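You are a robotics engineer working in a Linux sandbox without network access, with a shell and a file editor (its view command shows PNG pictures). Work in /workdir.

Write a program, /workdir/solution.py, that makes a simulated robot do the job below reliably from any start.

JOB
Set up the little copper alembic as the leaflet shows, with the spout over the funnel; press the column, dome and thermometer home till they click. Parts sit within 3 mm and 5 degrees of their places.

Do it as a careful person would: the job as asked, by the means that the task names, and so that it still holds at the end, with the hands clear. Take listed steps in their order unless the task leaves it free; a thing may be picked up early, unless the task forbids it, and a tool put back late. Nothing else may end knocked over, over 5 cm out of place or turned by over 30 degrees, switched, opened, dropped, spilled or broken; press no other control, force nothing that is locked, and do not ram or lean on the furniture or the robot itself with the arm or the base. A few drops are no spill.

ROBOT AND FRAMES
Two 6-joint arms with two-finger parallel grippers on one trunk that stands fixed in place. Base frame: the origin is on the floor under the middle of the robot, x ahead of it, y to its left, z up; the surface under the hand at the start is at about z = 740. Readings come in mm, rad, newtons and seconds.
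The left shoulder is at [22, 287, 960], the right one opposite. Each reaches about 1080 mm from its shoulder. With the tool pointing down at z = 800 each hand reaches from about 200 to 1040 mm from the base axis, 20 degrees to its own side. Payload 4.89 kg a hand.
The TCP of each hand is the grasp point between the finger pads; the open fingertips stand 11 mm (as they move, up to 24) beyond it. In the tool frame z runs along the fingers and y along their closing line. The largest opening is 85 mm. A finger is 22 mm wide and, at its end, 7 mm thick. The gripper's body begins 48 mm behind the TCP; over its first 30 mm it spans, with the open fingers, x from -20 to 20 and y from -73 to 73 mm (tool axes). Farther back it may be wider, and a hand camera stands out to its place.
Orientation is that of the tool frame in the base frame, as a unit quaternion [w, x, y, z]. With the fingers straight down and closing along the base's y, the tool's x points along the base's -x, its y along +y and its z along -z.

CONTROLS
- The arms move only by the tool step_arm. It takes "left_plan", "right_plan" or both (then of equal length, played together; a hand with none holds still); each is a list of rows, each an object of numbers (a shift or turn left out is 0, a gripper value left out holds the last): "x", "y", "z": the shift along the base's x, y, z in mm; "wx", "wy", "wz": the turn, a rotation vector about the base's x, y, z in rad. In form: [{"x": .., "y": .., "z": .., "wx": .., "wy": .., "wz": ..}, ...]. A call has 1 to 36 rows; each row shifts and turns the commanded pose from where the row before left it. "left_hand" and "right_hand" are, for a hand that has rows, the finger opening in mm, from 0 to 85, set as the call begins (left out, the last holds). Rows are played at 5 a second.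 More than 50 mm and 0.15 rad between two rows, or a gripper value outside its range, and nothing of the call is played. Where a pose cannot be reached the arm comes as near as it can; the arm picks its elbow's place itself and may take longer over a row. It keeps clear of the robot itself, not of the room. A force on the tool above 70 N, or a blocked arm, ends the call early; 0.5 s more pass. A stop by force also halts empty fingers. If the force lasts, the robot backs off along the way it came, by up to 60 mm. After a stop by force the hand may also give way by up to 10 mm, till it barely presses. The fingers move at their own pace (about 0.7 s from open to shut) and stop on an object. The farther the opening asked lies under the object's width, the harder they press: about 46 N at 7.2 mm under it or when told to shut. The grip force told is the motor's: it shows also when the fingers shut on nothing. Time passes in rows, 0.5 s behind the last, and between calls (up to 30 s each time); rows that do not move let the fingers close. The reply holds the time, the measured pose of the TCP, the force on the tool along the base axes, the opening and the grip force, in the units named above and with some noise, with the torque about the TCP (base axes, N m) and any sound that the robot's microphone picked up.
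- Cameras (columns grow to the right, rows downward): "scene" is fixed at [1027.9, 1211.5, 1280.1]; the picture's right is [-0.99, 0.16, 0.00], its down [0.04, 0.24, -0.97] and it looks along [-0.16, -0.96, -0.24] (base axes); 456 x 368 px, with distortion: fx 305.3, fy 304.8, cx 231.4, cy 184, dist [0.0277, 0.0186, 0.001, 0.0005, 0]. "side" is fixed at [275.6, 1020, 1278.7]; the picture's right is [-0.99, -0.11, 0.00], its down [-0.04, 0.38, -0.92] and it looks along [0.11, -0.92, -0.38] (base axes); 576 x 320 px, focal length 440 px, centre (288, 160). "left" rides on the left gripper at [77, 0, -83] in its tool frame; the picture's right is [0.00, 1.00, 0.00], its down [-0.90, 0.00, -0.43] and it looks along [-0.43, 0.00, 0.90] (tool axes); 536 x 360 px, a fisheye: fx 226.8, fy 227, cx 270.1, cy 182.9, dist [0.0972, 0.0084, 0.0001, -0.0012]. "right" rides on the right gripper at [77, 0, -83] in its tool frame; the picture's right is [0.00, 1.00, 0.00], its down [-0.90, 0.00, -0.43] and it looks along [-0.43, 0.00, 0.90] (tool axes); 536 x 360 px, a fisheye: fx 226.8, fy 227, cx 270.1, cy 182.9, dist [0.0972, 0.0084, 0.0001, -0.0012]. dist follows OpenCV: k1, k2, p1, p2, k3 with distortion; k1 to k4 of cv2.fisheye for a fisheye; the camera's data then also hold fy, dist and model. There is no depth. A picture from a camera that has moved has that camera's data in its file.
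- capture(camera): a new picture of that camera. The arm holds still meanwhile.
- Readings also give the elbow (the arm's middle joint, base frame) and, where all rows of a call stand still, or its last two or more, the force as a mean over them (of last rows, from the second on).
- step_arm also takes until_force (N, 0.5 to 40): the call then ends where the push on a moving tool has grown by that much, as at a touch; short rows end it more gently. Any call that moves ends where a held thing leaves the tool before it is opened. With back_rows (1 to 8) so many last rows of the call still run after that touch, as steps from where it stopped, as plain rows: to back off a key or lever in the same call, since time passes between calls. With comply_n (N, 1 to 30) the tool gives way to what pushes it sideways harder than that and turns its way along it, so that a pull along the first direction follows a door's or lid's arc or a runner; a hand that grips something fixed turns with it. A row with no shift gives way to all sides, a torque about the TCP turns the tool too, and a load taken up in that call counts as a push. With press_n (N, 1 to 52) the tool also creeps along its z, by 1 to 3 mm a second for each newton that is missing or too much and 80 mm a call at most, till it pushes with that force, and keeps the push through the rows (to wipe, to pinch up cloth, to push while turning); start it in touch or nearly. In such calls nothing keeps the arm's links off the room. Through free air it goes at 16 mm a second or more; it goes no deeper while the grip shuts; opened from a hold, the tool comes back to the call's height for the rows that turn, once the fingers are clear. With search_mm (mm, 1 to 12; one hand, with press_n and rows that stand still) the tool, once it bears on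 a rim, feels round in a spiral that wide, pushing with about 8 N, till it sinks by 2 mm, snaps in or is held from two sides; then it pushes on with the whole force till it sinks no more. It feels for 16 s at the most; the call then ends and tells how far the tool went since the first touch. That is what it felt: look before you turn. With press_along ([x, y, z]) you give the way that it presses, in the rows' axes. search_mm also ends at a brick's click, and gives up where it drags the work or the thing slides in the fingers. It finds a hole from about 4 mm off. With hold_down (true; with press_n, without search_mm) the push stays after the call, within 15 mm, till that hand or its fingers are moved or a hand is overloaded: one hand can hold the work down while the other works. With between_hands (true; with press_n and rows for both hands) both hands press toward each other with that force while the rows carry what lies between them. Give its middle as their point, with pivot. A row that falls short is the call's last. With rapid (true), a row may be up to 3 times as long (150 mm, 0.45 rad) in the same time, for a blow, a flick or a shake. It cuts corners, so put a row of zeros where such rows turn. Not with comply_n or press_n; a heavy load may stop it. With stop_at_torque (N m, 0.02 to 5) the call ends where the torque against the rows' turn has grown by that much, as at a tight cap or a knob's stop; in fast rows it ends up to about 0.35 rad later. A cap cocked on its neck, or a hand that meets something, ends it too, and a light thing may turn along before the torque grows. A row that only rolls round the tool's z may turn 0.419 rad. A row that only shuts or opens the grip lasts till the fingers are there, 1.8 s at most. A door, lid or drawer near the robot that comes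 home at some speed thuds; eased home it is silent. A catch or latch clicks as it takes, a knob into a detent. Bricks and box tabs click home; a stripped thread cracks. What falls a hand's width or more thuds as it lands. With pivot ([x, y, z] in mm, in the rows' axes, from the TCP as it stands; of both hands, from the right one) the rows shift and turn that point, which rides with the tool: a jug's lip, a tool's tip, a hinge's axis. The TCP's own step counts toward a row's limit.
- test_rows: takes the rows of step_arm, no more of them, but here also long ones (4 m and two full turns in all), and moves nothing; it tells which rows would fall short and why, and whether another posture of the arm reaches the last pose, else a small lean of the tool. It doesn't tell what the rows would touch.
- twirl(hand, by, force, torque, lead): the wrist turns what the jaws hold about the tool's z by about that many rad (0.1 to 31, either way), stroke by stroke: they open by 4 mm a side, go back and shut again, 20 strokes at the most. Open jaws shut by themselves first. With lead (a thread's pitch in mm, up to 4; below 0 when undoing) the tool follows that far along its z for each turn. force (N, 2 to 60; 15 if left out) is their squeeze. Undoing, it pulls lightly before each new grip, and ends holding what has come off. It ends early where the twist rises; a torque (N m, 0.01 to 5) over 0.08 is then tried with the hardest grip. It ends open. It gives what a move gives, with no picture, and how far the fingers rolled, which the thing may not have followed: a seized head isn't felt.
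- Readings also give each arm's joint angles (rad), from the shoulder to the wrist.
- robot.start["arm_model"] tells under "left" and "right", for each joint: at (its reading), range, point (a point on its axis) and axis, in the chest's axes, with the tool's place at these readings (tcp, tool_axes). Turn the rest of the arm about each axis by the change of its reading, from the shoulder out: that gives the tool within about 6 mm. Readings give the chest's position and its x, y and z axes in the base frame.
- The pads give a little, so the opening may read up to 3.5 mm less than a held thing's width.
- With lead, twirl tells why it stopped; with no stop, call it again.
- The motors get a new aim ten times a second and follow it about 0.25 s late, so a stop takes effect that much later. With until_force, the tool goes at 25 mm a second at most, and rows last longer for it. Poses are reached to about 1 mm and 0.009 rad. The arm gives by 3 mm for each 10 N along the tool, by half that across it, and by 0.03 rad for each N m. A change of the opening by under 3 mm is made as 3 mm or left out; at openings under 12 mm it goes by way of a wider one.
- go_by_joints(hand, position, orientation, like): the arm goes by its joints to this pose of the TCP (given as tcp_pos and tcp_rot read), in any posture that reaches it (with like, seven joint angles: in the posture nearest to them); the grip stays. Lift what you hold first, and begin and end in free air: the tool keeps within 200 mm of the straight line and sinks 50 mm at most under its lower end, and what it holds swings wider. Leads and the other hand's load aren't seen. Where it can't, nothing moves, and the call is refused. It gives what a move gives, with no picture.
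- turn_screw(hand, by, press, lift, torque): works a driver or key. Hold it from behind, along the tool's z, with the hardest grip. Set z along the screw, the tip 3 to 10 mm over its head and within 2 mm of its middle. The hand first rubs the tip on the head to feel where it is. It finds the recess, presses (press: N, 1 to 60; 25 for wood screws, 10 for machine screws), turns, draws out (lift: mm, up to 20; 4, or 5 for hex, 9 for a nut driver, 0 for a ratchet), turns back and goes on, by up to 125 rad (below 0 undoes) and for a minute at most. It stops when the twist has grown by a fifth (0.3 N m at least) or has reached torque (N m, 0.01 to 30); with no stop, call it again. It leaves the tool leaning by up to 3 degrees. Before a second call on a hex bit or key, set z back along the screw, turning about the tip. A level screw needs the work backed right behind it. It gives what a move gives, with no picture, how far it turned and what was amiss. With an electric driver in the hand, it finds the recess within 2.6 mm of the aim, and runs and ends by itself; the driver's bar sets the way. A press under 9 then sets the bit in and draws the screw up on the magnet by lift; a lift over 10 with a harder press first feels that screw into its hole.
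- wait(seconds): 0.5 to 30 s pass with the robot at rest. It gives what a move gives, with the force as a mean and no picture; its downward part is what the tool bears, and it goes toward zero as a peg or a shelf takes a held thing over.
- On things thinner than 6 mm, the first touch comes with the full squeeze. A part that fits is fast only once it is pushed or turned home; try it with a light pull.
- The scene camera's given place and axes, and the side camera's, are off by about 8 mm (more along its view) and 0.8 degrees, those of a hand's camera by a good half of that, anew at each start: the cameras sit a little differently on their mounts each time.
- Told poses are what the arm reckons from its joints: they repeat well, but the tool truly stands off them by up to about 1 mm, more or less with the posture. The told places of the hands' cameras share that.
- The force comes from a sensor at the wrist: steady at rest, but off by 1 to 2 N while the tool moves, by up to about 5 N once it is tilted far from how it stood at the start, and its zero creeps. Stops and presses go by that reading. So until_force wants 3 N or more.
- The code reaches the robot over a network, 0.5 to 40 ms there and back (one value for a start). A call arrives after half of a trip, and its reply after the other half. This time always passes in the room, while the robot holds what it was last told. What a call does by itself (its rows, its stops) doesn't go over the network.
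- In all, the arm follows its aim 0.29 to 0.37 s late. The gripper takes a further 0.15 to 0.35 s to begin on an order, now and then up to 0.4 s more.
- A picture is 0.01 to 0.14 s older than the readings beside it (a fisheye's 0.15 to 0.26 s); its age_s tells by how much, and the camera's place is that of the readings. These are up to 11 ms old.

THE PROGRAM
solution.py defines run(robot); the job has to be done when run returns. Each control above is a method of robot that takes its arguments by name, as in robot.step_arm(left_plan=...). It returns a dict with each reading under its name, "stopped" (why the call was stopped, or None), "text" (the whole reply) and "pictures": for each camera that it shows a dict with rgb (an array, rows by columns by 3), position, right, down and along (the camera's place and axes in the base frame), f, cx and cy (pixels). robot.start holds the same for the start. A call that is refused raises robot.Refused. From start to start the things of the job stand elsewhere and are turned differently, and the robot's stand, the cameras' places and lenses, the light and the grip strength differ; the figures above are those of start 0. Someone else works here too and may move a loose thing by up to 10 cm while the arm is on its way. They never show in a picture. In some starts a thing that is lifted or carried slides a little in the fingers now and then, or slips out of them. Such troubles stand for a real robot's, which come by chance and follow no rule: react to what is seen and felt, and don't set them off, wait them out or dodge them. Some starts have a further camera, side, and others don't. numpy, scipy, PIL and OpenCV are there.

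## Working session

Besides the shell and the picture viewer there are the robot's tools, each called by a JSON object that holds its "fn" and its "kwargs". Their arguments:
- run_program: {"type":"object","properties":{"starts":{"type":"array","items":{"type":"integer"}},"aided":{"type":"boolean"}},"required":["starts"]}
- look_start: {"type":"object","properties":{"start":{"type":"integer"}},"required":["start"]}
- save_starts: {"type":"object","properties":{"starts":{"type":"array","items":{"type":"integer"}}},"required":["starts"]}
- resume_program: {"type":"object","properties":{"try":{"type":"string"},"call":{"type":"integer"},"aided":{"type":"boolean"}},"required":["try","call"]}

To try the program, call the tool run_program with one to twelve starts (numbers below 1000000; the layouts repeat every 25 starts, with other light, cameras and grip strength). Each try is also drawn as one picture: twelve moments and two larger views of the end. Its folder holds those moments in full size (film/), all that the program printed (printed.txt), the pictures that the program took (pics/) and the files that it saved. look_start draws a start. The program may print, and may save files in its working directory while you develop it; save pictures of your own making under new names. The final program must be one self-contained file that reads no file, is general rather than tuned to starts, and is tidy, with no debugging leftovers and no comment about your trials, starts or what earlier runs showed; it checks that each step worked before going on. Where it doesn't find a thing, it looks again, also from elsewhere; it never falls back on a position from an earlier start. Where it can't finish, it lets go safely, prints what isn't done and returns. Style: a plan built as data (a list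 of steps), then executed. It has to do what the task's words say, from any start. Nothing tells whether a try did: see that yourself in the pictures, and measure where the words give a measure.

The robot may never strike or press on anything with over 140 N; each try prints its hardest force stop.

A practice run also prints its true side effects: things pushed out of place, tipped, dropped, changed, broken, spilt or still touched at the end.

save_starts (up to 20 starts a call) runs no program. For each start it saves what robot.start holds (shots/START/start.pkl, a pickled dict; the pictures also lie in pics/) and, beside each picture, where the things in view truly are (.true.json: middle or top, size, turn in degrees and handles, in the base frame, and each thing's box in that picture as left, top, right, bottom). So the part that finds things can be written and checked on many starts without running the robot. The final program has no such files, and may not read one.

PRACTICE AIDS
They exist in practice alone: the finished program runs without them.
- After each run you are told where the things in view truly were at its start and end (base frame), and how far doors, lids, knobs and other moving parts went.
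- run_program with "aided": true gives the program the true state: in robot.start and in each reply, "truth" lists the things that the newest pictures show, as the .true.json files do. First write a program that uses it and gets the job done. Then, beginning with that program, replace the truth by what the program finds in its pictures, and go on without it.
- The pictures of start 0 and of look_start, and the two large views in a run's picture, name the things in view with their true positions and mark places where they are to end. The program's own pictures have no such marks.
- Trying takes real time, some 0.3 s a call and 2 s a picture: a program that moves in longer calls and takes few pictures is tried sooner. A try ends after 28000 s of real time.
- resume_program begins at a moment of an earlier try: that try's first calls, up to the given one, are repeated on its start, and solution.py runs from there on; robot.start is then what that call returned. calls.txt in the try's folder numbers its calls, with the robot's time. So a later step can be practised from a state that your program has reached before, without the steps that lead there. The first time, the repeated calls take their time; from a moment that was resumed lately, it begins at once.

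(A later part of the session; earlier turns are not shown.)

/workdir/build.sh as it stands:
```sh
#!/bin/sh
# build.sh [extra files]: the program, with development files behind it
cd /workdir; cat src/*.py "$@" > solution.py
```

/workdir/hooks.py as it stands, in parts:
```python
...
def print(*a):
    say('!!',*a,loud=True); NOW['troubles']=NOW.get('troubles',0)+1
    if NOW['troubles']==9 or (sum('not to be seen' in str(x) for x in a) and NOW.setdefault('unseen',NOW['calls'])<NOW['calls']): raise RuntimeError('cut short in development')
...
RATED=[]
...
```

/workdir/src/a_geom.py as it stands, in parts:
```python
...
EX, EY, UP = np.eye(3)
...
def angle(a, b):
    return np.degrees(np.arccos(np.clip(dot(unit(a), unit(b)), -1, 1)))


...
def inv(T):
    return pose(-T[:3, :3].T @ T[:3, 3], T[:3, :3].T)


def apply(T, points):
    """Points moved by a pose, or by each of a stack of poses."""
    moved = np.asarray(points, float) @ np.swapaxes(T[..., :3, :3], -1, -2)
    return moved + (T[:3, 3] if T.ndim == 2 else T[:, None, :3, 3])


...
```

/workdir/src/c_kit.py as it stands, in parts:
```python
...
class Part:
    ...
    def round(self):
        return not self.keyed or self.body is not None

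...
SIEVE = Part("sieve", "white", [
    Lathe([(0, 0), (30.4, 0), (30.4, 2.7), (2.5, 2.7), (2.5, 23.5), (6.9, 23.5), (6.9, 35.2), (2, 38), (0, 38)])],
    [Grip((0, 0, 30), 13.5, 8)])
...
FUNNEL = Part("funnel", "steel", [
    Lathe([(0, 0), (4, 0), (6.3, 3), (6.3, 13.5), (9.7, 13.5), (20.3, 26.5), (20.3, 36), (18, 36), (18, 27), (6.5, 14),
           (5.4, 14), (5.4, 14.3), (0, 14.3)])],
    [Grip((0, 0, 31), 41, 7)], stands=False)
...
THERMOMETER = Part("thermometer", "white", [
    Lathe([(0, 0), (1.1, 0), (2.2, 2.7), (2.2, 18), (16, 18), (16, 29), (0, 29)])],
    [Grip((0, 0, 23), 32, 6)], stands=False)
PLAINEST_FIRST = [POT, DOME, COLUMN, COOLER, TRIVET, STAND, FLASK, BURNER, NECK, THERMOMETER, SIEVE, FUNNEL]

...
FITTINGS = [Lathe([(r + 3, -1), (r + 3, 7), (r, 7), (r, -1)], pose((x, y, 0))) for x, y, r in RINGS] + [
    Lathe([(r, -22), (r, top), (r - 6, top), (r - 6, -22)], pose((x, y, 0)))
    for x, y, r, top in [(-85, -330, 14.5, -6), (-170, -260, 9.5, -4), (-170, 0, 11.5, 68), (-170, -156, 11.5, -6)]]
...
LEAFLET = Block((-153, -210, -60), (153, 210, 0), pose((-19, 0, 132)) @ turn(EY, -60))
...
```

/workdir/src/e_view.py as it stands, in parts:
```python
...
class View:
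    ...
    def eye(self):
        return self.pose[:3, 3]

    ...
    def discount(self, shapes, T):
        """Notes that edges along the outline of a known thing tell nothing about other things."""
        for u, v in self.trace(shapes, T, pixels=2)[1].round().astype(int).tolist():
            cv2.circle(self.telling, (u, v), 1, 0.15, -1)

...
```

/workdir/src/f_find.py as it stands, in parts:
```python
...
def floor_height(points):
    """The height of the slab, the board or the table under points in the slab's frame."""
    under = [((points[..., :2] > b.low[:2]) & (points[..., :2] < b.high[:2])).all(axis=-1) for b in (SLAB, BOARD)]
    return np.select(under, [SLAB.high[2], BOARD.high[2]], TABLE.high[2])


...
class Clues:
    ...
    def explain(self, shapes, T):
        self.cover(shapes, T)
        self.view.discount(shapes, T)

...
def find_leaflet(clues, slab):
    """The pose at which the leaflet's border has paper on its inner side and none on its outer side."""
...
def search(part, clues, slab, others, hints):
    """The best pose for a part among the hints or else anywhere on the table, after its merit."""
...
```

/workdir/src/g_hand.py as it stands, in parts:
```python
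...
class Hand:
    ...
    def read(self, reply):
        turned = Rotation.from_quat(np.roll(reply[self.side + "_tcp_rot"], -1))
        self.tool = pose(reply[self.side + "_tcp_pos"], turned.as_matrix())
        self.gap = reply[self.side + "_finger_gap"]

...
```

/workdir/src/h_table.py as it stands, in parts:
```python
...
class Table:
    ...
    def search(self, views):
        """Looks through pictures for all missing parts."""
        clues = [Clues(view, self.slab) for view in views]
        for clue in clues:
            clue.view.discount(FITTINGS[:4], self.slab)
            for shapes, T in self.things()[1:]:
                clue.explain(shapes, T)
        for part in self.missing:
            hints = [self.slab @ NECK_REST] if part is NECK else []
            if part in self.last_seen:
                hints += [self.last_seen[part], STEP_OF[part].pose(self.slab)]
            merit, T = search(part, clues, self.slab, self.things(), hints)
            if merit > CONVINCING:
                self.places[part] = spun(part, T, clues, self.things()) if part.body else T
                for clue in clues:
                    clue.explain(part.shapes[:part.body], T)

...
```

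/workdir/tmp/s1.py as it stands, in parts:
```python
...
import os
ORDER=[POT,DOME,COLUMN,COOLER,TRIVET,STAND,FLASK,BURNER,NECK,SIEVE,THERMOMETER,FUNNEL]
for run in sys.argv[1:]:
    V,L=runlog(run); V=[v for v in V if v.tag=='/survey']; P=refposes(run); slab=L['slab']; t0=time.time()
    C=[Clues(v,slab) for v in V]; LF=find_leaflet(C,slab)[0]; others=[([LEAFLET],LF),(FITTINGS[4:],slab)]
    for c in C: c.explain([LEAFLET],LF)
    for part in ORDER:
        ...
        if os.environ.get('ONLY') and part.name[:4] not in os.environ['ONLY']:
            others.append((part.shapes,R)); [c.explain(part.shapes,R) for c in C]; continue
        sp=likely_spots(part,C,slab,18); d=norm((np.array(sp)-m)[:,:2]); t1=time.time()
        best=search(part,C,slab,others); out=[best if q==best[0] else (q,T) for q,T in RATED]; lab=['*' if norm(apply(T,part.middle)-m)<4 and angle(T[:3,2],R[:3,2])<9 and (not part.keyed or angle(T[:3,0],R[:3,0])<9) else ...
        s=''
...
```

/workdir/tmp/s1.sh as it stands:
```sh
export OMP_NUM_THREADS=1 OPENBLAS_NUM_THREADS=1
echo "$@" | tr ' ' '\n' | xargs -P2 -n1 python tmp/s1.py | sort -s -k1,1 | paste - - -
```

```bash
cd /workdir; python - <<'E'
s=open('tmp/s1.py').read()
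s=s.replace("LF=find_leaflet(C,slab)[0]","LF=find_leaflet(C,slab)").replace("for c in C: c.explain([LEAFLET],LF)","for c in C: c.explain([LEAFLET],LF); c.view.discount(FITTINGS[:4],slab)")
s=s.replace("best=search(part,C,slab,others); out=[best if q==best[0] else (q,T) for q,T in RATED]","RATED.clear(); best=search(part,C,slab,others,[]); out=list(RATED) or [(0,np.eye(4))]")
s=s.replace("for run in sys.argv[1:]:","""RATED=[]; _s=settle
def settle(part,T,*a):
    q,T=_s(part,T,*a); p=apply(inv(slab)@T,part.core); RATED.append((q-.02*np.clip(abs((p[:,2]-floor_height(p)).min())-2.5,0,10),T)); return q,T
for run in sys.argv[1:]:""").replace("(not part.keyed or angle","(part.round or angle").replace("NECK,SIEVE,THERMOMETER,","NECK,THERMOMETER,SIEVE,")
open('tmp/s1.py','w').write(s)
E
sh tmp/s1.sh 010_start26 010_start27 010_start30 010_start32 010_start34 010_start37 010_start38 010_start49 2>&1 | cut -c1-150
```

```text
burner 27  1  6 *0:74 +1:45 -4:11     	burner 26  0  2 *0:74 +1:38 -7:8      	burner 30  1  3 *0:71 +1:37           
burner 32  0 11 *0:72 +1:47 -3:11     	burner 34  1  1 *0:67 +1:35 -3:-1     	burner 37  1  1 *0:73 +1:42 -5:7      
burner 38  1 10 *0:75 +1:40           	burner 49  0 13 *0:64 +1:41           	column 27  1 19 *0:71 +1:49           
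column 26  0 17 *0:69 +1:53           	column 30  1 17 *0:64 +1:39 -3:15     	column 32  0 15 *0:67 +1:47 -3:18     
column 34  0 17 *0:67 +1:47 -7:29     	column 37  1 19 *0:65 +1:45 -3:40     	column 38  1 18 *0:65 +1:42 -3:37     
column 49  2 12 *0:59 +1:47 -2:37     	cooler 27  1 21 *1:62 +0:45 -2:23     	cooler 26  4 22 *0:63 +1:44 -5:26     
cooler 30  0  8 *1:63 +0:42 -4:23     	cooler 32  0 21 *0:68 +1:51 -4:30     	cooler 34 10 15 *0:62 +1:45 -2:25     
cooler 37  4 13 *0:67 +1:48 -2:27     	cooler 38  0 15 *0:64 +1:46 -6:26     	cooler 49  0 12 *0:65 +1:48 -2:48     
dome   26  1  7 *0:69 +1:45 -5:42     	dome   27  1  8 *0:69 +1:23           	dome   30  2  8 *0:66 +1:28 -6:18     
dome   32  1 20 *0:65 +2:23 -1:25     	dome   34  0 11 *0:72 +1:20 -3:23     	dome   37  0  7 *0:71 +1:28 -2:36     
dome   38  1 17 *0:66 +1:27 -3:25     	dome   49  2 11 *0:64 +1:28 -5:30     	flask  27  0  7 *0:73 +1:33           
flask  26  0  2 *0:73 +2:35 -1:35     	flask  30  0 10 *0:72 +1:38           	flask  32  0  7 *0:71 +1:38           
flask  34  0  5 *0:70 +1:42           	flask  37  0  8 *0:74 +1:40           	flask  38  0  5 *0:61 +1:41 -3:36     
flask  49  0  3 *0:67 +1:41 -6:21     	funnel 26  0  7 *0:70 +3:51 -1:35     	funnel 27  0  5 *0:63 +2:51 -1:30     
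funnel 30  0 11 *0:63 +7:37 -1:30     	funnel 32  0  7 *0:61 +3:43 -1:28     	funnel 34  1 11 *4:56       -0:33     
funnel 37  0  4 *0:68 +3:48 -2:29     	funnel 38  0  8 *1:57       -0:27     	funnel 49  0  3 *0:59 +2:44 -1:34     
pot    26  0  4 *0:68 +1:29           	pot    27  2 26 *0:67 +1:25 -6:46     	pot    32  3 26 *0:59 +1:26 -5:22     
pot    30  2 25 *0:59 +1:29           	pot    34  4 21 *0:67 +1:23 -6:32     	pot    37  3 23 *0:66 +2:24 -1:30     
pot    38  0 18 *0:66 +1:16 -5:22     	pot    49  1 24 *0:57 +1:22           	sieve  26  0  8 *0:70       -1:31     
sieve  27  1  4 *0:73 +3:38 -1:45     	sieve  30  1 16 *0:70 +2:32 -1:45     	sieve  32  0  6 *0:71 +5:33 -1:47     
sieve  34  0  9 *0:70 +1:50 -6:20     	sieve  37  0  3 *0:74 +6:21 -1:42     	sieve  38  0  6 *0:65 +2:40 -1:46     
sieve  49  1  7 *0:65 +1:36 -4:40     	stand  27  0  8 *0:65 +1:41 -2:22     	stand  26  0  6 *0:67 +1:43 -4:25     
stand  32  0  9 *0:68 +1:35 -3:26     	stand  30  0  9 *0:65 +1:35 -5:29     	stand  34  0 22 *0:62 +1:36 -2:30     
stand  37  0 25 *0:69 +1:46 -2:13     	stand  38  0  6 *0:67 +1:43 -4:24     	stand  49  0  5 *0:60 +1:37 -2:30     
swan n 26  3 15 *0:61       -1:21     	swan n 27  4 19 *0:53       -1:52     	swan n 30  5  8 *0:52       -1:42     
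swan n 32  5 15 *0:60       -1:33     	swan n 34  4  7 *0:54       -1:41     	swan n 37 10 11 *0:54       -1:42     
swan n 38  9 11 *0:57       -1:34     	swan n 49  4  7 *0:53       -1:42     	thermo 26  7  7 *0:63 +2:55 -1:56     
thermo 27  3 13 *1:52 +3:32 -0:53  BAD	thermo 30  2 11 *0:61 +4:51 -1:45     	thermo 32  0  4 *0:67 +1:47 -2:55     
thermo 34 15 10 *4:61       -0:49     	thermo 37  3  4 *3:69       -0:44     	thermo 38  4 13             -0:44  BAD
thermo 49  0  6 *0:66 +1:49 -3:47     	trivet 27  3 28 *0:69 +1:49           	trivet 26  4 15 *0:66 +1:55           
trivet 32  6 24 *0:67 +1:55 -6:6      	trivet 30  1 26 *0:64 +1:50 -6:27     	trivet 34  4 29 *0:68 +1:48 -7:1      
trivet 37  1 28 *0:66 +1:30 -5:14     	trivet 38  2 21 *0:64 +1:47 -2:21     	trivet 49  1 27 *0:63 +1:47 -2:26     
```

```bash
cd /workdir; sed -i 's/clue.view.discount(FITTINGS\[:4\], self.slab)/clue.view.discount(FITTINGS, self.slab)/' src/h_table.py; sed -i 's/NECK, THERMOMETER, SIEVE, FUNNEL\]/NECK, SIEVE, FUNNEL, THERMOMETER]/' src/c_kit.py
python - <<'E'
s=open('tmp/s1.py').read()
s=s.replace("discount(FITTINGS[:4],slab)","discount(FITTINGS,slab)").replace("NECK,THERMOMETER,SIEVE,FUNNEL","NECK,SIEVE,FUNNEL,THERMOMETER")
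s=s.replace("        others.append((part.shapes,R))\n        for c","        if os.environ.get('WHY'): print('   true',apply(inv(slab),m).round(),settle(part,R,C,others)[0].round(2),[(int(100*q),apply(inv(slab)@T,part.middle).round().tolist(),int(angle(T[:3,2],UP))) for (q,T),a in sorted(zip(out,lab),key=lambda e:-e[0][0]) if a!='*'][:2])\n        others.append((part.shapes,R))\n        for c")
open('tmp/s1.py','w').write(s)
E
export OMP_NUM_THREADS=1 OPENBLAS_NUM_THREADS=1; (WHY=1 ONLY=ther python tmp/s1.py 010_start26 010_start27 010_start30 010_start32 010_start28 > tmp/o1.txt &  WHY=1 ONLY=ther python tmp/s1.py 010_start34 010_start37 010_start38 010_start49 010_start35 010_start44 > tmp/o2.txt; wait); cat tmp/o1.txt tmp/o2.txt | paste - - | cut -c1-190
```

```text
thermo 26  6  5 *0:64 +2:54 -4:11     	   true [-220. -277.   -7.] 0.63 [(53, [-221.0, -275.0, -7.0], 13), (38, [-216.0, -274.0, -5.0], 34)]
thermo 27  2 13 *0:52 +1:32 -5:7      	   true [-191. -363.   -6.] 0.54 [(31, [-197.0, -349.0, -11.0], 154), (27, [-190.0, -348.0, -10.0], 152)]
thermo 30  0 11 *0:61 +1:53 -2:14     	   true [-233. -323.  -17.] 0.61 [(52, [-235.0, -324.0, -19.0], 13), (51, [-234.0, -329.0, -16.0], 45)]
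thermo 32  0  4 *0:66 +1:47 -2:8      	   true [-140. -217.   -8.] 0.66 [(47, [-143.0, -215.0, -5.0], 27), (41, [-144.0, -226.0, -5.0], 65)]
thermo 28  0  7 *0:71 +2:59           	   true [-172. -362.   -8.] 0.71 [(59, [-174.0, -361.0, -7.0], 11), (45, [-172.0, -369.0, -5.0], 50)]
thermo 34 11 10 *0:61 +7:35 -1:25     	   true [-209. -230.   -7.] 0.6 [(35, [-205.0, -228.0, -5.0], 28), (25, [-87.0, -328.0, -10.0], 147)]
thermo 37  0  4 *1:69 +3:55 -0:28     	   true [ -75. -425.  -17.] 0.7 [(55, [-75.0, -431.0, -16.0], 33), (53, [-71.0, -431.0, -16.0], 42)]
thermo 38  3 13 *3:58       -0:27     	   true [-163. -200.   -7.] 0.58 [(26, [317.0, -43.0, -36.0], 59), (25, [308.0, -56.0, -22.0], 123)]
thermo 49  0  6 *0:66 +1:49 -7:9      	   true [-105. -282.   -7.] 0.66 [(49, [-102.0, -287.0, -6.0], 35), (47, [-105.0, -287.0, -6.0], 34)]
thermo 35  0 13 *1:65       -0:26     	   true [-236. -268.  -17.] 0.65 [(25, [-279.0, -114.0, -16.0], 123), (22, [-284.0, -116.0, -24.0], 71)]
thermo 44  1  5 *0:61 +1:51 -4:22     	   true [-141. -196.   -7.] 0.61 [(51, [-140.0, -200.0, -5.0], 31), (45, [-147.0, -202.0, -4.0], 60)]
```

```bash
cd /workdir; ./build.sh hooks.py; python -c "import solution"; rm -f log.txt; (ONLY=funn,siev sh tmp/s1.sh 010_start26 010_start27 010_start30 010_start32 010_start34 010_start37 010_start38 010_start49 010_start28 010_start35 010_start44 > tmp/o1.txt 2>&1 &) 
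```

```text
(no output)
```

{"fn": "run_program", "kwargs": {"starts": [75,80,59,62,73,74], "aided": true}}

```text
start 75: the program ran to its end; ended at 1283 s after 447 calls; force stops 0; side effects: none; picture: runs/012_start75/film.png
truly, at the start (base frame, mm): spirit burner middle [664.0, 76.0, 761.0], turned 149.0 degrees; iron trivet middle [391.0, 320.0, 781.0], turned 126.0 degrees; still pot middle [612.0, 206.0, 795.0], turned -87.0 degrees; herb sieve middle [352.0, 41.0, 769.0], turned 8.0 degrees; cooler stand middle [580.0, -275.0, 803.0], turned -90.0 degrees; coil cooler middle [522.0, -378.0, 792.0], turned -112.0 degrees; little flask middle [411.0, -444.0, 781.0], turned -123.0 degrees; little funnel middle [436.0, -274.0, 768.0], turned 117.0 degrees; swan neck middle [355.0, -128.0, 819.0], turned -90.0 degrees; still column middle [485.0, 165.0, 776.0], turned -90.0 degrees; onion dome middle [365.0, 157.0, 793.0], turned -90.0 degrees; still thermometer middle [334.0, -273.0, 764.0], turned -46.0 degrees; alembic leaflet middle [819.0, -212.0, 873.0], turned -96.0 degrees; stone slab middle [525.0, -50.0, 764.0], turned -90.0 degrees; alembic work board middle [470.0, -50.0, 790.0], turned -90.0 degrees; little blue t-shirt middle [786.0, 333.0, 775.0], its own corners (two of the hem, then the upper outer ends) [[711.0, 334.0, 742.0], [777.0, 340.0, 741.0], [839.0, 241.0, 741.0], [728.0, 415.0, 741.0]], the middle of its top edge [876.0, 310.0, 742.0], 21% lying open
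truly, at the end (base frame, mm): spirit burner middle [540.0, 20.0, 793.0], turned 149.0 degrees; iron trivet middle [541.0, 20.0, 803.0], turned 126.0 degrees; still pot middle [540.0, 20.0, 872.0], turned -87.0 degrees; herb sieve middle [540.0, 21.0, 914.0], turned 53.0 degrees; cooler stand middle [555.0, -135.0, 825.0], turned -90.0 degrees; coil cooler middle [534.0, -135.0, 914.0], turned -90.0 degrees; little flask middle [485.0, -135.0, 803.0], turned -77.0 degrees; little funnel middle [485.0, -134.0, 838.0], turned 132.0 degrees; swan neck middle [547.0, -59.0, 1010.0], turned -84.0 degrees; still column middle [540.0, 20.0, 931.0], turned -120.0 degrees; onion dome middle [540.0, 20.0, 988.0], turned -106.0 degrees; still thermometer middle [539.0, 19.0, 1079.0], turned -2.0 degrees
[447 1283s cpu172] !! The alembic is set up.
[447 1283s cpu172] end

start 80: the program ran to its end; ended at 1037 s after 336 calls; force stops 0; side effects: none; picture: runs/012_start80/film.png
truly, at the start (base frame, mm): spirit burner middle [531.0, 235.0, 771.0], turned -100.0 degrees; iron trivet middle [274.0, 392.0, 779.0], turned -109.0 degrees; still pot middle [498.0, 428.0, 791.0], turned -179.0 degrees; herb sieve middle [296.0, 73.0, 769.0], turned -120.0 degrees; cooler stand middle [642.0, 42.0, 793.0], turned -137.0 degrees; coil cooler middle [541.0, -328.0, 792.0], turned -63.0 degrees; little flask middle [317.0, -231.0, 781.0], turned -18.0 degrees; little funnel middle [371.0, -416.0, 753.0], turned -16.0 degrees; swan neck middle [305.0, -78.0, 819.0], turned -90.0 degrees; still column middle [435.0, 215.0, 776.0], turned -90.0 degrees; onion dome middle [315.0, 207.0, 793.0], turned -90.0 degrees; still thermometer middle [242.0,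 -323.0, 754.0], turned -81.0 degrees; alembic leaflet middle [731.0, -242.0, 873.0], turned -92.0 degrees; little blue t-shirt middle [736.0, 383.0, 775.0], its own corners (two of the hem, then the upper outer ends) [[661.0, 384.0, 742.0], [727.0, 390.0, 741.0], [789.0, 291.0, 741.0], [678.0, 465.0, 741.0]], the middle of its top edge [826.0, 360.0, 742.0], 21% lying open; stone slab middle [475.0, 0.0, 764.0], turned -90.0 degrees; alembic work board middle [420.0, 0.0, 790.0], turned -90.0 degrees
truly, at the end (base frame, mm): spirit burner middle [490.0, 70.0, 793.0], turned -100.0 degrees; iron trivet middle [491.0, 70.0, 803.0], turned 28.0 degrees; still pot middle [491.0, 70.0, 872.0], turned 152.0 degrees; herb sieve middle [492.0, 71.0, 914.0], turned -150.0 degrees; cooler stand middle [504.0, -85.0, 825.0], turned -167.0 degrees; coil cooler middle [541.0, -328.0, 792.0], turned -63.0 degrees; little flask middle [435.0, -85.0, 803.0], turned -2.0 degrees; little funnel middle [371.0, -416.0, 753.0], turned -16.0 degrees; swan neck middle [305.0, -78.0, 819.0], turned -90.0 degrees; still column middle [491.0, 70.0, 931.0], turned -135.0 degrees; onion dome middle [491.0, 70.0, 988.0], turned -105.0 degrees; still thermometer middle [242.0, -323.0, 754.0], turned -81.0 degrees; alembic leaflet middle [731.0, -242.0, 873.0], turned -92.0 degrees; stone slab middle [475.0, 0.0, 764.0], turned -90.0 degrees; alembic work board middle [420.0, 0.0, 790.0], turned -90.0 degrees
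[281 880s cpu113] !! While setting the stand: the stand is not where it was
[324 997s cpu126] !! While setting the funnel: no hand can take the funnel
[326 1006s cpu129] !! While setting the funnel: no hand can take the funnel
[328 1014s cpu131] !! While setting the funnel: no hand can take the funnel
[330 1019s cpu134] !! While setting the funnel: no hand can take the funnel
[332 1025s cpu137] !! While setting the funnel: no hand can take the funnel
[334 1031s cpu140] !! While setting the funnel: no hand can take the funnel
[336 1037s cpu143] !! While setting the funnel: no hand can take the funnel
[336 1037s cpu143] !! Giving up: no hand can take the funnel
[336 1037s cpu143] !! Traceback (most recent call last):
  File "solution.py", line 1548, in run
    job.complete()
    ~~~~~~~~~~~~^^
  File "solution.py", line 1533, in complete
    self.do(step, 0.4 * failures[step])
    ~~~~~~~^^^^^^^^^^^^^^^^^^^^^^^^^^^^
  File "solution.py", line 1600, in g
    try: r=f(*a,**k)
           ~^^^^^^^^
  File "solution.py", line 1475, in do
    return self.set_aside(part, self.goal(step))
           ~~~~~~~~~~~~~~^^^^^^^^^^^^^^^^^^^^^^^
  File "solution.py", line 1600, in g
    try: r=f(*a,**k)
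           ~^^^^^^^^
  File "solution.py", line 1435, in set_aside
    raise Trouble(f"no hand can take the {part.name}")
<run_path>.Trouble: no hand can take the funnel

During handling of the above exception, another exception occurred:

Traceback (most recent call last):
  File "solution.py", line 1610, in run
    try: _run(Spy(robot))
         ~~~~^^^^^^^^^^^^
  File "solution.py", line 1550, in run
    print(f"Giving up: {trouble}")
    ~~~~~^^^^^^^^^^^^^^^^^^^^^^^^^
  File "solution.py", line 1570, in print
    if NOW['troubles']==9 or (sum('not to be seen' in str(x) for x in a) and NOW.setdefault('unseen',NOW['calls'])<NOW['calls']): raise RuntimeError('cut short in development')
                                                                                                                                  ^^^^^^^^^^^^^^^^^^^^^^^^^^^^^^^^^^^^^^^^^^^^^^
RuntimeError: cut short in development

[336 1037s cpu143] end

start 59: the program ran to its end; ended at 1353 s after 467 calls; force stops 0; side effects: none; picture: runs/012_start59/film.png
truly, at the start (base frame, mm): spirit burner middle [868.0, 177.0, 761.0], turned 134.0 degrees; iron trivet middle [545.0, 436.0, 781.0], turned 104.0 degrees; still pot middle [750.0, 468.0, 792.0], turned 19.0 degrees; herb sieve middle [567.0, 145.0, 769.0], turned 88.0 degrees; cooler stand middle [785.0, -157.0, 803.0], turned 11.0 degrees; coil cooler middle [799.0, -390.0, 787.0], turned 23.0 degrees; little flask middle [523.0, -298.0, 781.0], turned 103.0 degrees; little funnel middle [636.0, -239.0, 768.0], turned 170.0 degrees; swan neck middle [555.0, -28.0, 819.0], turned -90.0 degrees; still column middle [716.0, 323.0, 776.0], turned 93.0 degrees; onion dome middle [524.0, 268.0, 793.0], turned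 -164.0 degrees; still thermometer middle [517.0, -179.0, 764.0], turned 173.0 degrees; alembic work board middle [670.0, 50.0, 790.0], turned -90.0 degrees; stone slab middle [725.0, 50.0, 764.0], turned -90.0 degrees
truly, at the end (base frame, mm): spirit burner middle [740.0, 120.0, 793.0], turned 134.0 degrees; iron trivet middle [739.0, 120.0, 803.0], turned 131.0 degrees; still pot middle [740.0, 120.0, 872.0], turned 4.0 degrees; herb sieve middle [741.0, 120.0, 914.0], turned 89.0 degrees; cooler stand middle [755.0, -35.0, 825.0], turned 11.0 degrees; coil cooler middle [734.0, -35.0, 914.0], turned -90.0 degrees; little flask middle [685.0, -36.0, 803.0], turned 133.0 degrees; little funnel middle [685.0, -35.0, 838.0], turned -162.0 degrees; swan neck middle [748.0, 42.0, 1011.0], turned -84.0 degrees; still column middle [740.0, 120.0, 931.0], turned 66.0 degrees; onion dome middle [740.0, 120.0, 988.0], turned -179.0 degrees; still thermometer middle [741.0, 120.0, 1078.0], turned -112.0 degrees
[467 1353s cpu178] !! The alembic is set up.
[467 1353s cpu178] end

start 62: the program ran to its end; ended at 1480 s after 499 calls; force stops 0; side effects: none; picture: runs/012_start62/film.png
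truly, at the start (base frame, mm): spirit burner middle [759.0, 197.0, 761.0], turned 87.0 degrees; iron trivet middle [407.0, 108.0, 781.0], turned 95.0 degrees; still pot middle [456.0, 279.0, 791.0], turned -74.0 degrees; herb sieve middle [599.0, -90.0, 769.0], turned -61.0 degrees; cooler stand middle [1002.0, -159.0, 803.0], turned -27.0 degrees; coil cooler middle [1073.0, -303.0, 786.0], turned -84.0 degrees; little flask middle [829.0, -211.0, 781.0], turned -49.0 degrees; little funnel middle [893.0, -179.0, 768.0], turned 139.0 degrees; swan neck middle [695.0, -193.0, 819.0], turned -45.0 degrees; still column middle [558.0, 151.0, 776.0], turned -153.0 degrees; onion dome middle [499.0, -2.0, 793.0], turned -1.0 degrees; still thermometer middle [1008.0, -372.0, 754.0], turned 77.0 degrees; little blue t-shirt middle [674.0, 438.0, 775.0], its own corners (two of the hem, then the upper outer ends) [[620.0, 386.0, 742.0], [663.0, 436.0, 741.0], [776.0, 411.0, 741.0], [575.0, 455.0, 741.0]], the middle of its top edge [753.0, 485.0, 742.0], 21% lying open; alembic work board middle [721.0, -57.0, 790.0], turned -45.0 degrees; stone slab middle [760.0, -18.0, 764.0], turned -45.0 degrees
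truly, at the end (base frame, mm): spirit burner middle [721.0, 43.0, 793.0], turned 88.0 degrees; iron trivet middle [721.0, 42.0, 803.0], turned 137.0 degrees; still pot middle [722.0, 43.0, 872.0], turned 152.0 degrees; herb sieve middle [722.0, 43.0, 914.0], turned 0.0 degrees; cooler stand middle [841.0, -56.0, 825.0], turned 48.0 degrees; coil cooler middle [828.0, -70.0, 914.0], turned -45.0 degrees; little flask middle [793.0, -106.0, 803.0], turned -34.0 degrees; little funnel middle [793.0, -105.0, 838.0], turned -161.0 degrees; swan neck middle [782.0, -6.0, 1010.0], turned -39.0 degrees; still column middle [722.0, 43.0, 931.0], turned -168.0 degrees; onion dome middle [722.0, 43.0, 988.0], turned 17.0 degrees; still thermometer middle [721.0, 43.0, 1079.0], turned -158.0 degrees
[230 711s cpu112] !! While setting the dome: the dome slipped out of the fingers
[499 1480s cpu167] !! The alembic is set up.
[499 1480s cpu167] end

start 73: the program ran to its end; ended at 1440 s after 485 calls; force stops 0; side effects: none; picture: runs/012_start73/film.png
truly, at the start (base frame, mm): spirit burner middle [599.0, 263.0, 769.0], turned 108.0 degrees; iron trivet middle [400.0, 419.0, 781.0], turned -112.0 degrees; still pot middle [537.0, 390.0, 795.0], turned -96.0 degrees; herb sieve middle [305.0, 160.0, 769.0], turned -90.0 degrees; cooler stand middle [638.0, 94.0, 793.0], turned 134.0 degrees; coil cooler middle [522.0, -377.0, 787.0], turned -64.0 degrees; little flask middle [382.0, -152.0, 781.0], turned -8.0 degrees; little funnel middle [398.0, -222.0, 768.0], turned 33.0 degrees; swan neck middle [305.0, -28.0, 819.0], turned -90.0 degrees; still column middle [442.0, 271.0, 776.0], turned -81.0 degrees; onion dome middle [315.0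, 257.0, 793.0], turned -90.0 degrees; still thermometer middle [317.0, -295.0, 764.0], turned -49.0 degrees; alembic leaflet middle [719.0, -221.0, 873.0], turned -89.0 degrees; stone slab middle [475.0, 50.0, 764.0], turned -90.0 degrees; little blue t-shirt middle [736.0, 433.0, 775.0], its own corners (two of the hem, then the upper outer ends) [[661.0, 434.0, 742.0], [727.0, 440.0, 741.0], [789.0, 341.0, 741.0], [678.0, 515.0, 741.0]], the middle of its top edge [826.0, 410.0, 742.0], 21% lying open; alembic work board middle [420.0, 50.0, 790.0], turned -90.0 degrees
truly, at the end (base frame, mm): spirit burner middle [490.0, 121.0, 793.0], turned -130.0 degrees; iron trivet middle [490.0, 121.0, 803.0], turned -127.0 degrees; still pot middle [490.0, 120.0, 872.0], turned -108.0 degrees; herb sieve middle [491.0, 120.0, 914.0], turned -76.0 degrees; cooler stand middle [505.0, -35.0, 825.0], turned 164.0 degrees; coil cooler middle [484.0, -35.0, 914.0], turned -89.0 degrees; little flask middle [436.0, -36.0, 803.0], turned 7.0 degrees; little funnel middle [435.0, -35.0, 838.0], turned 32.0 degrees; swan neck middle [498.0, 43.0, 1010.0], turned -86.0 degrees; still column middle [490.0, 120.0, 931.0], turned -110.0 degrees; onion dome middle [490.0, 120.0, 988.0], turned -106.0 degrees; still thermometer middle [489.0, 120.0, 1079.0], turned -173.0 degrees; alembic work board middle [420.0, 50.0, 790.0], turned -90.0 degrees
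[268 792s cpu124] !! While setting the stand: the stand is not where it was
[485 1440s cpu173] !! The alembic is set up.
[485 1440s cpu173] end

start 74: the program ran to its end; ended at 1361 s after 458 calls; force stops 0; side effects: none; picture: runs/012_start74/film.png
truly, at the start (base frame, mm): spirit burner middle [658.0, 113.0, 766.0], turned -110.0 degrees; iron trivet middle [414.0, 407.0, 781.0], turned -52.0 degrees; still pot middle [571.0, 465.0, 793.0], turned -6.0 degrees; herb sieve middle [292.0, 116.0, 767.0], turned -90.0 degrees; cooler stand middle [521.0, -385.0, 793.0], turned -102.0 degrees; coil cooler middle [534.0, -236.0, 792.0], turned 71.0 degrees; little flask middle [394.0, -374.0, 776.0], turned 14.0 degrees; little funnel middle [346.0, -302.0, 768.0], turned 101.0 degrees; swan neck middle [355.0, -28.0, 819.0], turned -90.0 degrees; still column middle [485.0, 265.0, 776.0], turned -90.0 degrees; onion dome middle [323.0, 254.0, 793.0], turned -38.0 degrees; still thermometer middle [421.0, -232.0, 764.0], turned -171.0 degrees; alembic leaflet middle [832.0, -129.0, 873.0], turned -100.0 degrees; little blue t-shirt middle [786.0, 433.0, 775.0], its own corners (two of the hem, then the upper outer ends) [[711.0, 434.0, 742.0], [777.0, 440.0, 741.0], [839.0, 341.0, 741.0], [728.0, 515.0, 741.0]], the middle of its top edge [876.0, 410.0, 742.0], 21% lying open; stone slab middle [525.0, 50.0, 764.0], turned -90.0 degrees; alembic work board middle [470.0, 50.0, 790.0], turned -90.0 degrees
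truly, at the end (base frame, mm): spirit burner middle [541.0, 120.0, 793.0], turned -99.0 degrees; iron trivet middle [540.0, 120.0, 803.0], turned -67.0 degrees; still pot middle [541.0, 120.0, 872.0], turned -37.0 degrees; herb sieve middle [542.0, 120.0, 914.0], turned 64.0 degrees; cooler stand middle [556.0, -35.0, 825.0], turned 63.0 degrees; coil cooler middle [535.0, -36.0, 914.0], turned -90.0 degrees; little flask middle [486.0, -35.0, 803.0], turned 174.0 degrees; little funnel middle [486.0, -35.0, 838.0], turned 118.0 degrees; swan neck middle [549.0, 42.0, 1010.0], turned -84.0 degrees; still column middle [541.0, 120.0, 931.0], turned -120.0 degrees; onion dome middle [541.0, 120.0, 988.0], turned -50.0 degrees; still thermometer middle [541.0, 120.0, 1078.0], turned -115.0 degrees
[458 1360s cpu166] !! The alembic is set up.
[458 1360s cpu166] end
```

```bash
cd /workdir; cp solution.py tmp/sol_012.py; cut -c1-150 tmp/o1.txt; for r in 80 73; do grep -v "forget" runs/012_start$r/log.txt | cut -c1-200 | awk '/carry stand/{f=1} f' | head -12; done
```

```text
funnel 26  0  7 *0:70 +3:51 -1:35     	funnel 27  0  5 *0:63 +2:51 -1:30     	funnel 30  0 11 *0:63 +7:37 -1:30     
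funnel 32  0  7 *0:61 +2:43 -1:28     	funnel 37  0  4 *0:68 +3:48 -2:29     	funnel 34  1 11 *4:57       -0:33     
funnel 38  0  8 *1:57       -0:27     	funnel 49  0  9 *0:59 +2:45 -1:34     	funnel 28  0  9 *0:68 +4:44 -1:34     
funnel 35  0  9 *0:54 +6:40 -1:31     	funnel 44  2 19 *0:64 +6:48 -1:38     	sieve  26  0  8 *0:70       -1:31     
sieve  27  0  4 *0:73 +2:41 -1:45     	sieve  30  1 16 *0:70 +2:22 -1:45     	sieve  32  0  6 *0:71 +5:33 -1:47     
sieve  34  0  9 *0:70 +1:50 -6:20     	sieve  37  0  3 *0:74 +6:21 -1:42     	sieve  38  0  6 *0:65 +2:40 -1:46     
sieve  49  1  7 *0:65 +1:35 -4:40     	sieve  28  0  3 *0:75 +2:43 -6:12     	sieve  35  0 13 *0:69 +7:31 -1:42     
sieve  44  0  5 *0:73 +2:26 -1:41     		
[275 856s cpu112]  carry stand left 7.5 lean 0.0 0.0
[281 880s cpu113] !! While setting the stand: the stand is not where it was
[295 920s cpu115]  search stand [167.5  42.4 -31.9] tilt 0.1 hd 0.1 64 [64, 4] ([642.0, 42.0, 793.0], 0)
[295 920s cpu117]  carry stand left 7.5 lean 0.0 0.0
[300 934s cpu118]  measure stand [167.7  42.3 -31.8] tilt 0.1 hd -0.2 [61, 62] like 62 ([642.0, 42.0, 793.0], 0)
[300 934s cpu119]  carry stand left 7.5 lean 0.0 0.0
[302 940s cpu119]   gone? stand False [ 63.3 484.4]
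[302 940s cpu120]  measure stand [167.6  42.3 -31.8] tilt 0.1 hd -0.4 [61, 62, 63] like 63 ([642.0, 42.0, 793.0], 0)
[305 947s cpu120]   gone? stand False [ 58.7 655.7]
[307 949s cpu120]   load [ 0.2  0.3 -0.2 -0.1 -0.1 -0. ] gap 73.5
[310 956s cpu121]   load [ 0.2  0.2 -0.1  0.   0.  -0. ] gap 73.5
[314 967s cpu121]   touch True [ 30.1 -85.6   0.5] tilt 0.3 hd -29.9 [1.1, 0.7, -2.2]
[261 767s cpu123]  carry stand left 7.6 lean 0.0 0.0
[268 792s cpu124] !! While setting the stand: the stand is not where it was
[283 832s cpu129]  search stand [163.2  43.8 -32.1] tilt 0.1 hd 0.0 59 [59, 59, 35, 30] ([638.0, 94.0, 793.0], 0)
[283 832s cpu130]  carry stand left 7.6 lean 0.0 0.0
[287 848s cpu131]  measure stand [163.1  44.  -31.7] tilt 0.2 hd 0.0 [62, 58] like 61 ([638.0, 94.0, 793.0], 0)
[287 848s cpu133]  carry stand left 7.6 lean 0.0 0.0
[289 851s cpu133]   gone? stand False [ 61.2 467.9]
[289 851s cpu134]  measure stand [163.1  44.  -31.7] tilt 0.2 hd 0.1 [60, 58, 61] like 61 ([638.0, 94.0, 793.0], 0)
[292 858s cpu134]   gone? stand False [ 56.1 593.1]
[294 860s cpu134]   load [ 0.1 -0.1 -0.2  0.2  0.2 -0. ] gap 73.7
[298 870s cpu135]   load [ 0.2 -0.1 -0.1  0.2  0.4 -0. ] gap 73.7
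[302 880s cpu136]   touch True [ 30.5 -84.7   0.7] tilt 0.1 hd 30.0 [-1.5, -0.8, -1.9]
```

```bash
cd /workdir; grep -v "forget\|carry" runs/012_start75/log.txt | cut -c1-170 | awk '/measure funnel/{f=1} f' | sed 's/cpu[0-9]*//' | head -62
```

```text
[291 834s ]  measure funnel [ -89.6 -223.6  -21.7] tilt 1.0 hd 0.1 [60, 53] like 57 ([436.0, -274.0, 768.0], 0)
[293 838s ]   gone? funnel False [ 61.7 320.5]
[293 838s ]  measure funnel [ -89.3 -223.9  -21.5] tilt 0.5 hd -0.2 [59, 54, 64] like 61 ([436.0, -274.0, 768.0], 0)
[296 844s ]   gone? funnel False [ 61.8 412.3]
[298 847s ]   load [ 0.4  0.2  0.2  0.5  1.  -0. ] gap 40.3
[301 853s ]   load [ 0.6  0.2 -0.5  0.4  0.8 -0. ] gap 40.3
[306 866s ]   touch True [-39.9 -84.4  48.6] tilt 0.3 hd 14.8 [1.3, 0.7, 0.6]
[307 868s ]   press 7  [-39.4 -84.5  48.5] tilt 0.3 hd 14.8 [0.1, 1.4, 7.3] 40.3
[317 899s ]  measure funnel [-40.9 -84.6  48. ] tilt 0.1 hd 0.2 [59, 62, 62] like 63 ([485.0, -134.0, 838.0], 0)
[322 916s ]  measure cooler [  16.5 -335.8  -21.8] tilt 0.4 hd 156.5 [59, 67] like 65 ([522.0, -378.0, 792.0], 0)
[324 924s ]   gone? cooler False [ 59.6 752.8]
[324 924s ]  measure cooler [  16.3 -336.   -21.7] tilt 0.3 hd 157.3 [62, 65, 63] like 65 ([522.0, -378.0, 792.0], 0)
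[327 931s ]   gone? cooler False [ 63.5 964.2]
[329 934s ]   load [ 1.2  0.4 -1.   0.1  0.6 -0.1] gap 65.9
[333 943s ]   load [ 1.3  0.4 -1.1  0.2  0.6  0. ] gap 65.9
[337 954s ]   touch True [ 30.2 -84.8 100.4] tilt 0.2 hd -179.8 [0.5, 1.2, -2.8]
[338 956s ]   press 7  [ 30.5 -84.7 100.1] tilt 0.4 hd -179.9 [-0.6, 0.2, 3.2] 65.9
[347 983s ]  measure cooler [ 30.  -84.  100.2] tilt 0.2 hd -177.2 [64, 61, 63] like 65 ([535.0, -134.0, 914.0], 0)
[355 1016s ]  measure dome [ 15.6  70.3 173. ] tilt 0.1 hd 0.2 [63, 70, 64] like 67 ([540.0, 20.0, 988.0], 0)
[359 1027s ]  measure swan neck [-170.1    0.5   54.4] tilt 0.7 hd -89.9 [65, 57] like 61 ([355.0, -128.0, 819.0], 0)
[361 1032s ]   gone? swan neck False [ 63.5 468.1]
[361 1032s ]  measure swan neck [-170.     0.6   54.4] tilt 0.4 hd -90.0 [63, 59, 66] like 63 ([355.0, -128.0, 819.0], 0)
[364 1038s ]   gone? swan neck False [ 65.2 703.1]
[366 1041s ]   load [ 0.8 -0.1  0.4 -0.2  0.4  0.2] gap 11.5
[369 1049s ]   load [ 0.7 -0.2  2.3 -0.2  1.1  0.1] gap 11.5
[374 1062s ]   touch True [ 15.6  70.5 243.3] tilt 0.2 hd -85.0 [-0.3, 0.4, 0.5]
[375 1064s ]   press 7  [ 15.7  70.6 243.3] tilt 0.1 hd -85.0 [-0.6, 0.5, 5.1] 11.5
[383 1084s ]  measure swan neck [ 15.6  70.8 245.5] tilt 0.0 hd -84.9 [58, 64, 62] like 62 ([547.0, -57.0, 1010.0], 0)
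[391 1111s ]  measure swan neck [ 15.7  70.5 245.9] tilt 0.3 hd -85.2 [59, 57, 63] like 61 ([547.0, -57.0, 1010.0], 0)
[397 1128s ]  measure thermometer [-190.3 -223.7  -21.4] tilt 1.2 hd -0.4 [66, 71] like 71 ([334.0, -273.0, 764.0], 0)
[399 1134s ]   gone? thermometer False [ 43.3 146.7]
[399 1134s ]  measure thermometer [-190.6 -223.3  -21.4] tilt 0.9 hd -0.4 [66, 70, 48] like 63 ([334.0, -273.0, 764.0], 0)
[402 1140s ]   gone? thermometer False [ 62.1 207.6]
[404 1143s ]   load [-0.3  0.   2.   0.1  1.1 -0. ] gap 31.5
[408 1154s ]   load [-0.2  0.1  1.1  0.2  0.6 -0. ] gap 31.5
[412 1164s ]   touch True [ 15.9  70.7 302.9] tilt 0.1 hd 44.8 [0.7, 0.5, -0.7]
[413 1166s ]   press 7  [ 15.9  70.7 301.7] tilt 0.2 hd 44.8 [-0.4, -0.1, 7.4] 31.5
[414 1183s ]   press 10 {'search_mm': 4} [ 12.8  67.9 298.3] tilt 0.7 hd 44.8 [2.6, 2.2, 6.6] 31.5
[415 1185s ]   press 13  [ 13.   68.  298.2] tilt 0.9 hd 44.8 [3.4, 2.7, 12.5] 31.5
[416 1188s ]   press 18  [ 13.6  68.  297.4] tilt 1.0 hd 44.8 [4.0, 2.5, 16.5] 31.5
[417 1190s ]   press 23  [ 13.9  67.9 296.5] tilt 1.2 hd 44.8 [4.5, 2.6, 23.0] 31.5
[418 1192s ]    robot: ['heard: snap'] at [538.0, 17.9, 1104.8] gap 31.5 of 8 rows /do:thermometer/press
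[418 1192s ]   press 28  [ 13.7  68.1 292.6] tilt 1.2 hd 44.8 [4.9, 2.8, 26.9] 31.5
[427 1220s ]  measure thermometer [ 14.2  68.  291.8] tilt 0.0 hd 0.0 [56, 64, 60] like 63 ([539.0, 19.0, 1079.0], 0)
[434 1246s ]  measure cooler [ 29.  -85.4 100.1] tilt 0.2 hd -179.6 [65, 61, 67] like 66 ([534.0, -135.0, 914.0], 0)
[441 1266s ]  measure funnel [-40.7 -84.3  48.2] tilt 0.1 hd 0.1 [67, 63, 61] like 66 ([485.0, -134.0, 838.0], 0)
[447 1283s ] !! The alembic is set up.
[447 1283s ] end
```

```bash
cd /workdir; ls -l --time-style=full-iso runs/012_*/log.txt runs/011_*/log.txt | awk '{print $7,$9}'; for r in 75 59 62 73 74; do echo $r; grep -v "forget\|carry\|gone" runs/012_start$r/log.txt | cut -c1-170 | awk '/measure swan neck/{f=1} f' | sed 's/cpu[0-9]*//' | grep "touch\|press\|load\|snap" | tail -n +2| sed 's/\[[0-9]* [0-9]*s \] *//' | cut -c1-90 | tr '\n' '|' ; echo; done | tail -n +3
```

```text
09:17:59.332075385 runs/011_start50/log.txt
09:24:27.484057954 runs/011_start53/log.txt
10:14:33.167922972 runs/011_start55/log.txt
09:29:43.316043770 runs/011_start57/log.txt
11:04:57.167787167 runs/012_start59/log.txt
11:05:24.107785958 runs/012_start62/log.txt
11:07:04.427781452 runs/012_start73/log.txt
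11:04:51.279787432 runs/012_start74/log.txt
11:03:36.287790800 runs/012_start75/log.txt
10:55:43.327812040 runs/012_start80/log.txt
59
load [-0.1 -0.   2.7 -0.1  0.4  0.2] gap 12.0|touch True [ 15.   70.  244.9] tilt 0.1 hd -84.6 [-1.0, -1.1, 0.8]|press 7  [ 15.   69.9 244.7] tilt 0.2 hd -84.6 [-0.6, -1.1, 5.9] 11.6|load [-0.5  0.   1.6  0.   1.1 -0. ] gap 31.6|load [-0.7 -0.   0.9 -0.   0.3  0. ] gap 31.6|touch True [ 15.   70.  302.8] tilt 0.1 hd 74.8 [0.4, -1.3, 0.4]|press 7  [ 15.6  70.1 300.1] tilt 0.1 hd 74.8 [0.1, -1.6, 3.8] 31.6|press 10 {'search_mm': 4} [ 16.   69.8 296.8] tilt 0.2 hd 73.9 [-0.9, -2.4, 8.1] 31.6|press 13  [ 16.3  69.9 296.7] tilt 0.6 hd 74.9 [0.0, -1.1, 12.1] 31.6|press 18  [ 16.5  70.1 296.1] tilt 0.7 hd 74.9 [0.0, -1.5, 17.7] 31.6|robot: ['heard: snap'] at [740.5, 120.1, 1104.6] gap 31.6 of 8 rows /do:thermometer/press|press 23  [ 16.4  70.2 292.6] tilt 0.7 hd 74.9 [-0.8, -0.4, 23.0] 31.6|
62
load [-0.2 -0.   2.2 -0.3  0.1 -0.4] gap 12.4|touch True [ 14.6  69.8 246.8] tilt 0.1 hd -84.6 [1.7, 0.7, 0.7]|press 7  [ 14.6  69.9 246.9] tilt 0.1 hd -84.6 [1.9, 0.7, 5.5] 12.4|load [-0.4  0.   0.6  0.1 -0.1 -0. ] gap 31.6|load [ 0.1  0.  -1.1  0.  -1.2 -0. ] gap 31.6|touch True [ 14.7  69.7 302.5] tilt 0.2 hd 74.9 [0.8, 0.4, 0.2]|press 7  [ 14.6  69.6 299.4] tilt 0.1 hd 74.9 [1.1, 1.0, 6.9] 31.6|press 13  [ 14.9  69.9 297.9] tilt 0.4 hd 75.0 [0.8, 0.8, 12.1] 31.6|robot: ['heard: snap'] at [722.0, 38.8, 1103.7] gap 31.6 of 8 rows /do:thermometer/press|press 18  [ 14.7  69.8 293.6] tilt 0.6 hd 74.9 [1.5, 1.1, 18.0] 31.6|
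73
load [ 3.2  0.  -3.2  0.2  3.5  0. ] gap 11.6|touch True [ 15.3  69.4 244.4] tilt 0.7 hd -84.4 [-1.6, -0.4, 2.0]|press 7  [ 15.3  69.5 244.2] tilt 0.6 hd -84.5 [-2.3, 0.5, 5.6] 11.6|load [-1.3 -0.1  3.5 -0.1  1.3 -0. ] gap 32.1|load [-0.5  0.1  0.9  0.1  0.1  0. ] gap 32.1|touch True [ 15.1  70.7 302.6] tilt 0.0 hd -120.3 [-0.1, -0.5, 1.1]|press 7  [ 15.   70.7 302.4] tilt 0.3 hd -120.3 [0.2, -0.3, 5.2] 32.1|press 10 {'search_mm': 4} [ 17.2  70.2 297.4] tilt 0.2 hd -120.3 [-2.0, -0.1, 8.6] 32.1|press 13  [ 17.6  70.5 297.4] tilt 0.3 hd -120.3 [-2.2, -0.6, 12.4] 32.1|press 18  [ 17.5  70.6 297. ] tilt 0.5 hd -120.3 [-1.1, -0.7, 17.2] 32.1|robot: ['heard: snap'] at [491.2, 116.0, 1104.7] gap 32.1 of 8 rows /do:thermometer/press|press 23  [ 17.7  70.7 292.8] tilt 0.4 hd -120.3 [-1.2, -0.6, 17.2] 32.1|
74
load [ 1.2  0.1  1.9  0.3  0.5 -0.1] gap 11.5|touch True [ 15.3  69.8 246.7] tilt 0.1 hd -84.5 [-0.1, 0.0, 1.3]|press 7  [ 15.3  69.8 246.7] tilt 0.1 hd -84.5 [-0.5, 0.3, 5.6] 11.5|load [-0.2 -0.   0.2  0.  -0.3  0. ] gap 31.7|load [-0.5  0.   0.6  0.1 -0.1 -0. ] gap 31.7|touch True [ 14.5  70.9 303.2] tilt 0.0 hd 59.9 [-0.2, -0.1, 0.2]|press 7  [ 14.9  71.2 302.2] tilt 0.3 hd 59.9 [-0.8, -0.9, 7.4] 31.7|press 10 {'search_mm': 4} [ 18.1  70.1 297.7] tilt 0.8 hd 59.9 [-2.4, 0.0, 7.6] 31.7|press 13  [ 18.6  70.7 297.7] tilt 0.8 hd 59.9 [-2.8, -0.2, 11.5] 31.7|press 18  [ 18.7  70.8 297.2] tilt 1.0 hd 59.9 [-3.5, -0.9, 17.1] 31.7|press 23  [ 18.8  70.8 296.4] tilt 1.0 hd 59.9 [-4.3, -1.1, 22.0] 31.7|robot: ['heard: snap'] at [543.4, 120.3, 1105.4] gap 31.7 of 8 rows /do:thermometer/press|press 28  [ 18.4  71.2 292.2] tilt 1.1 hd 59.9 [-4.0, -1.3, 27.7] 31.7|
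```

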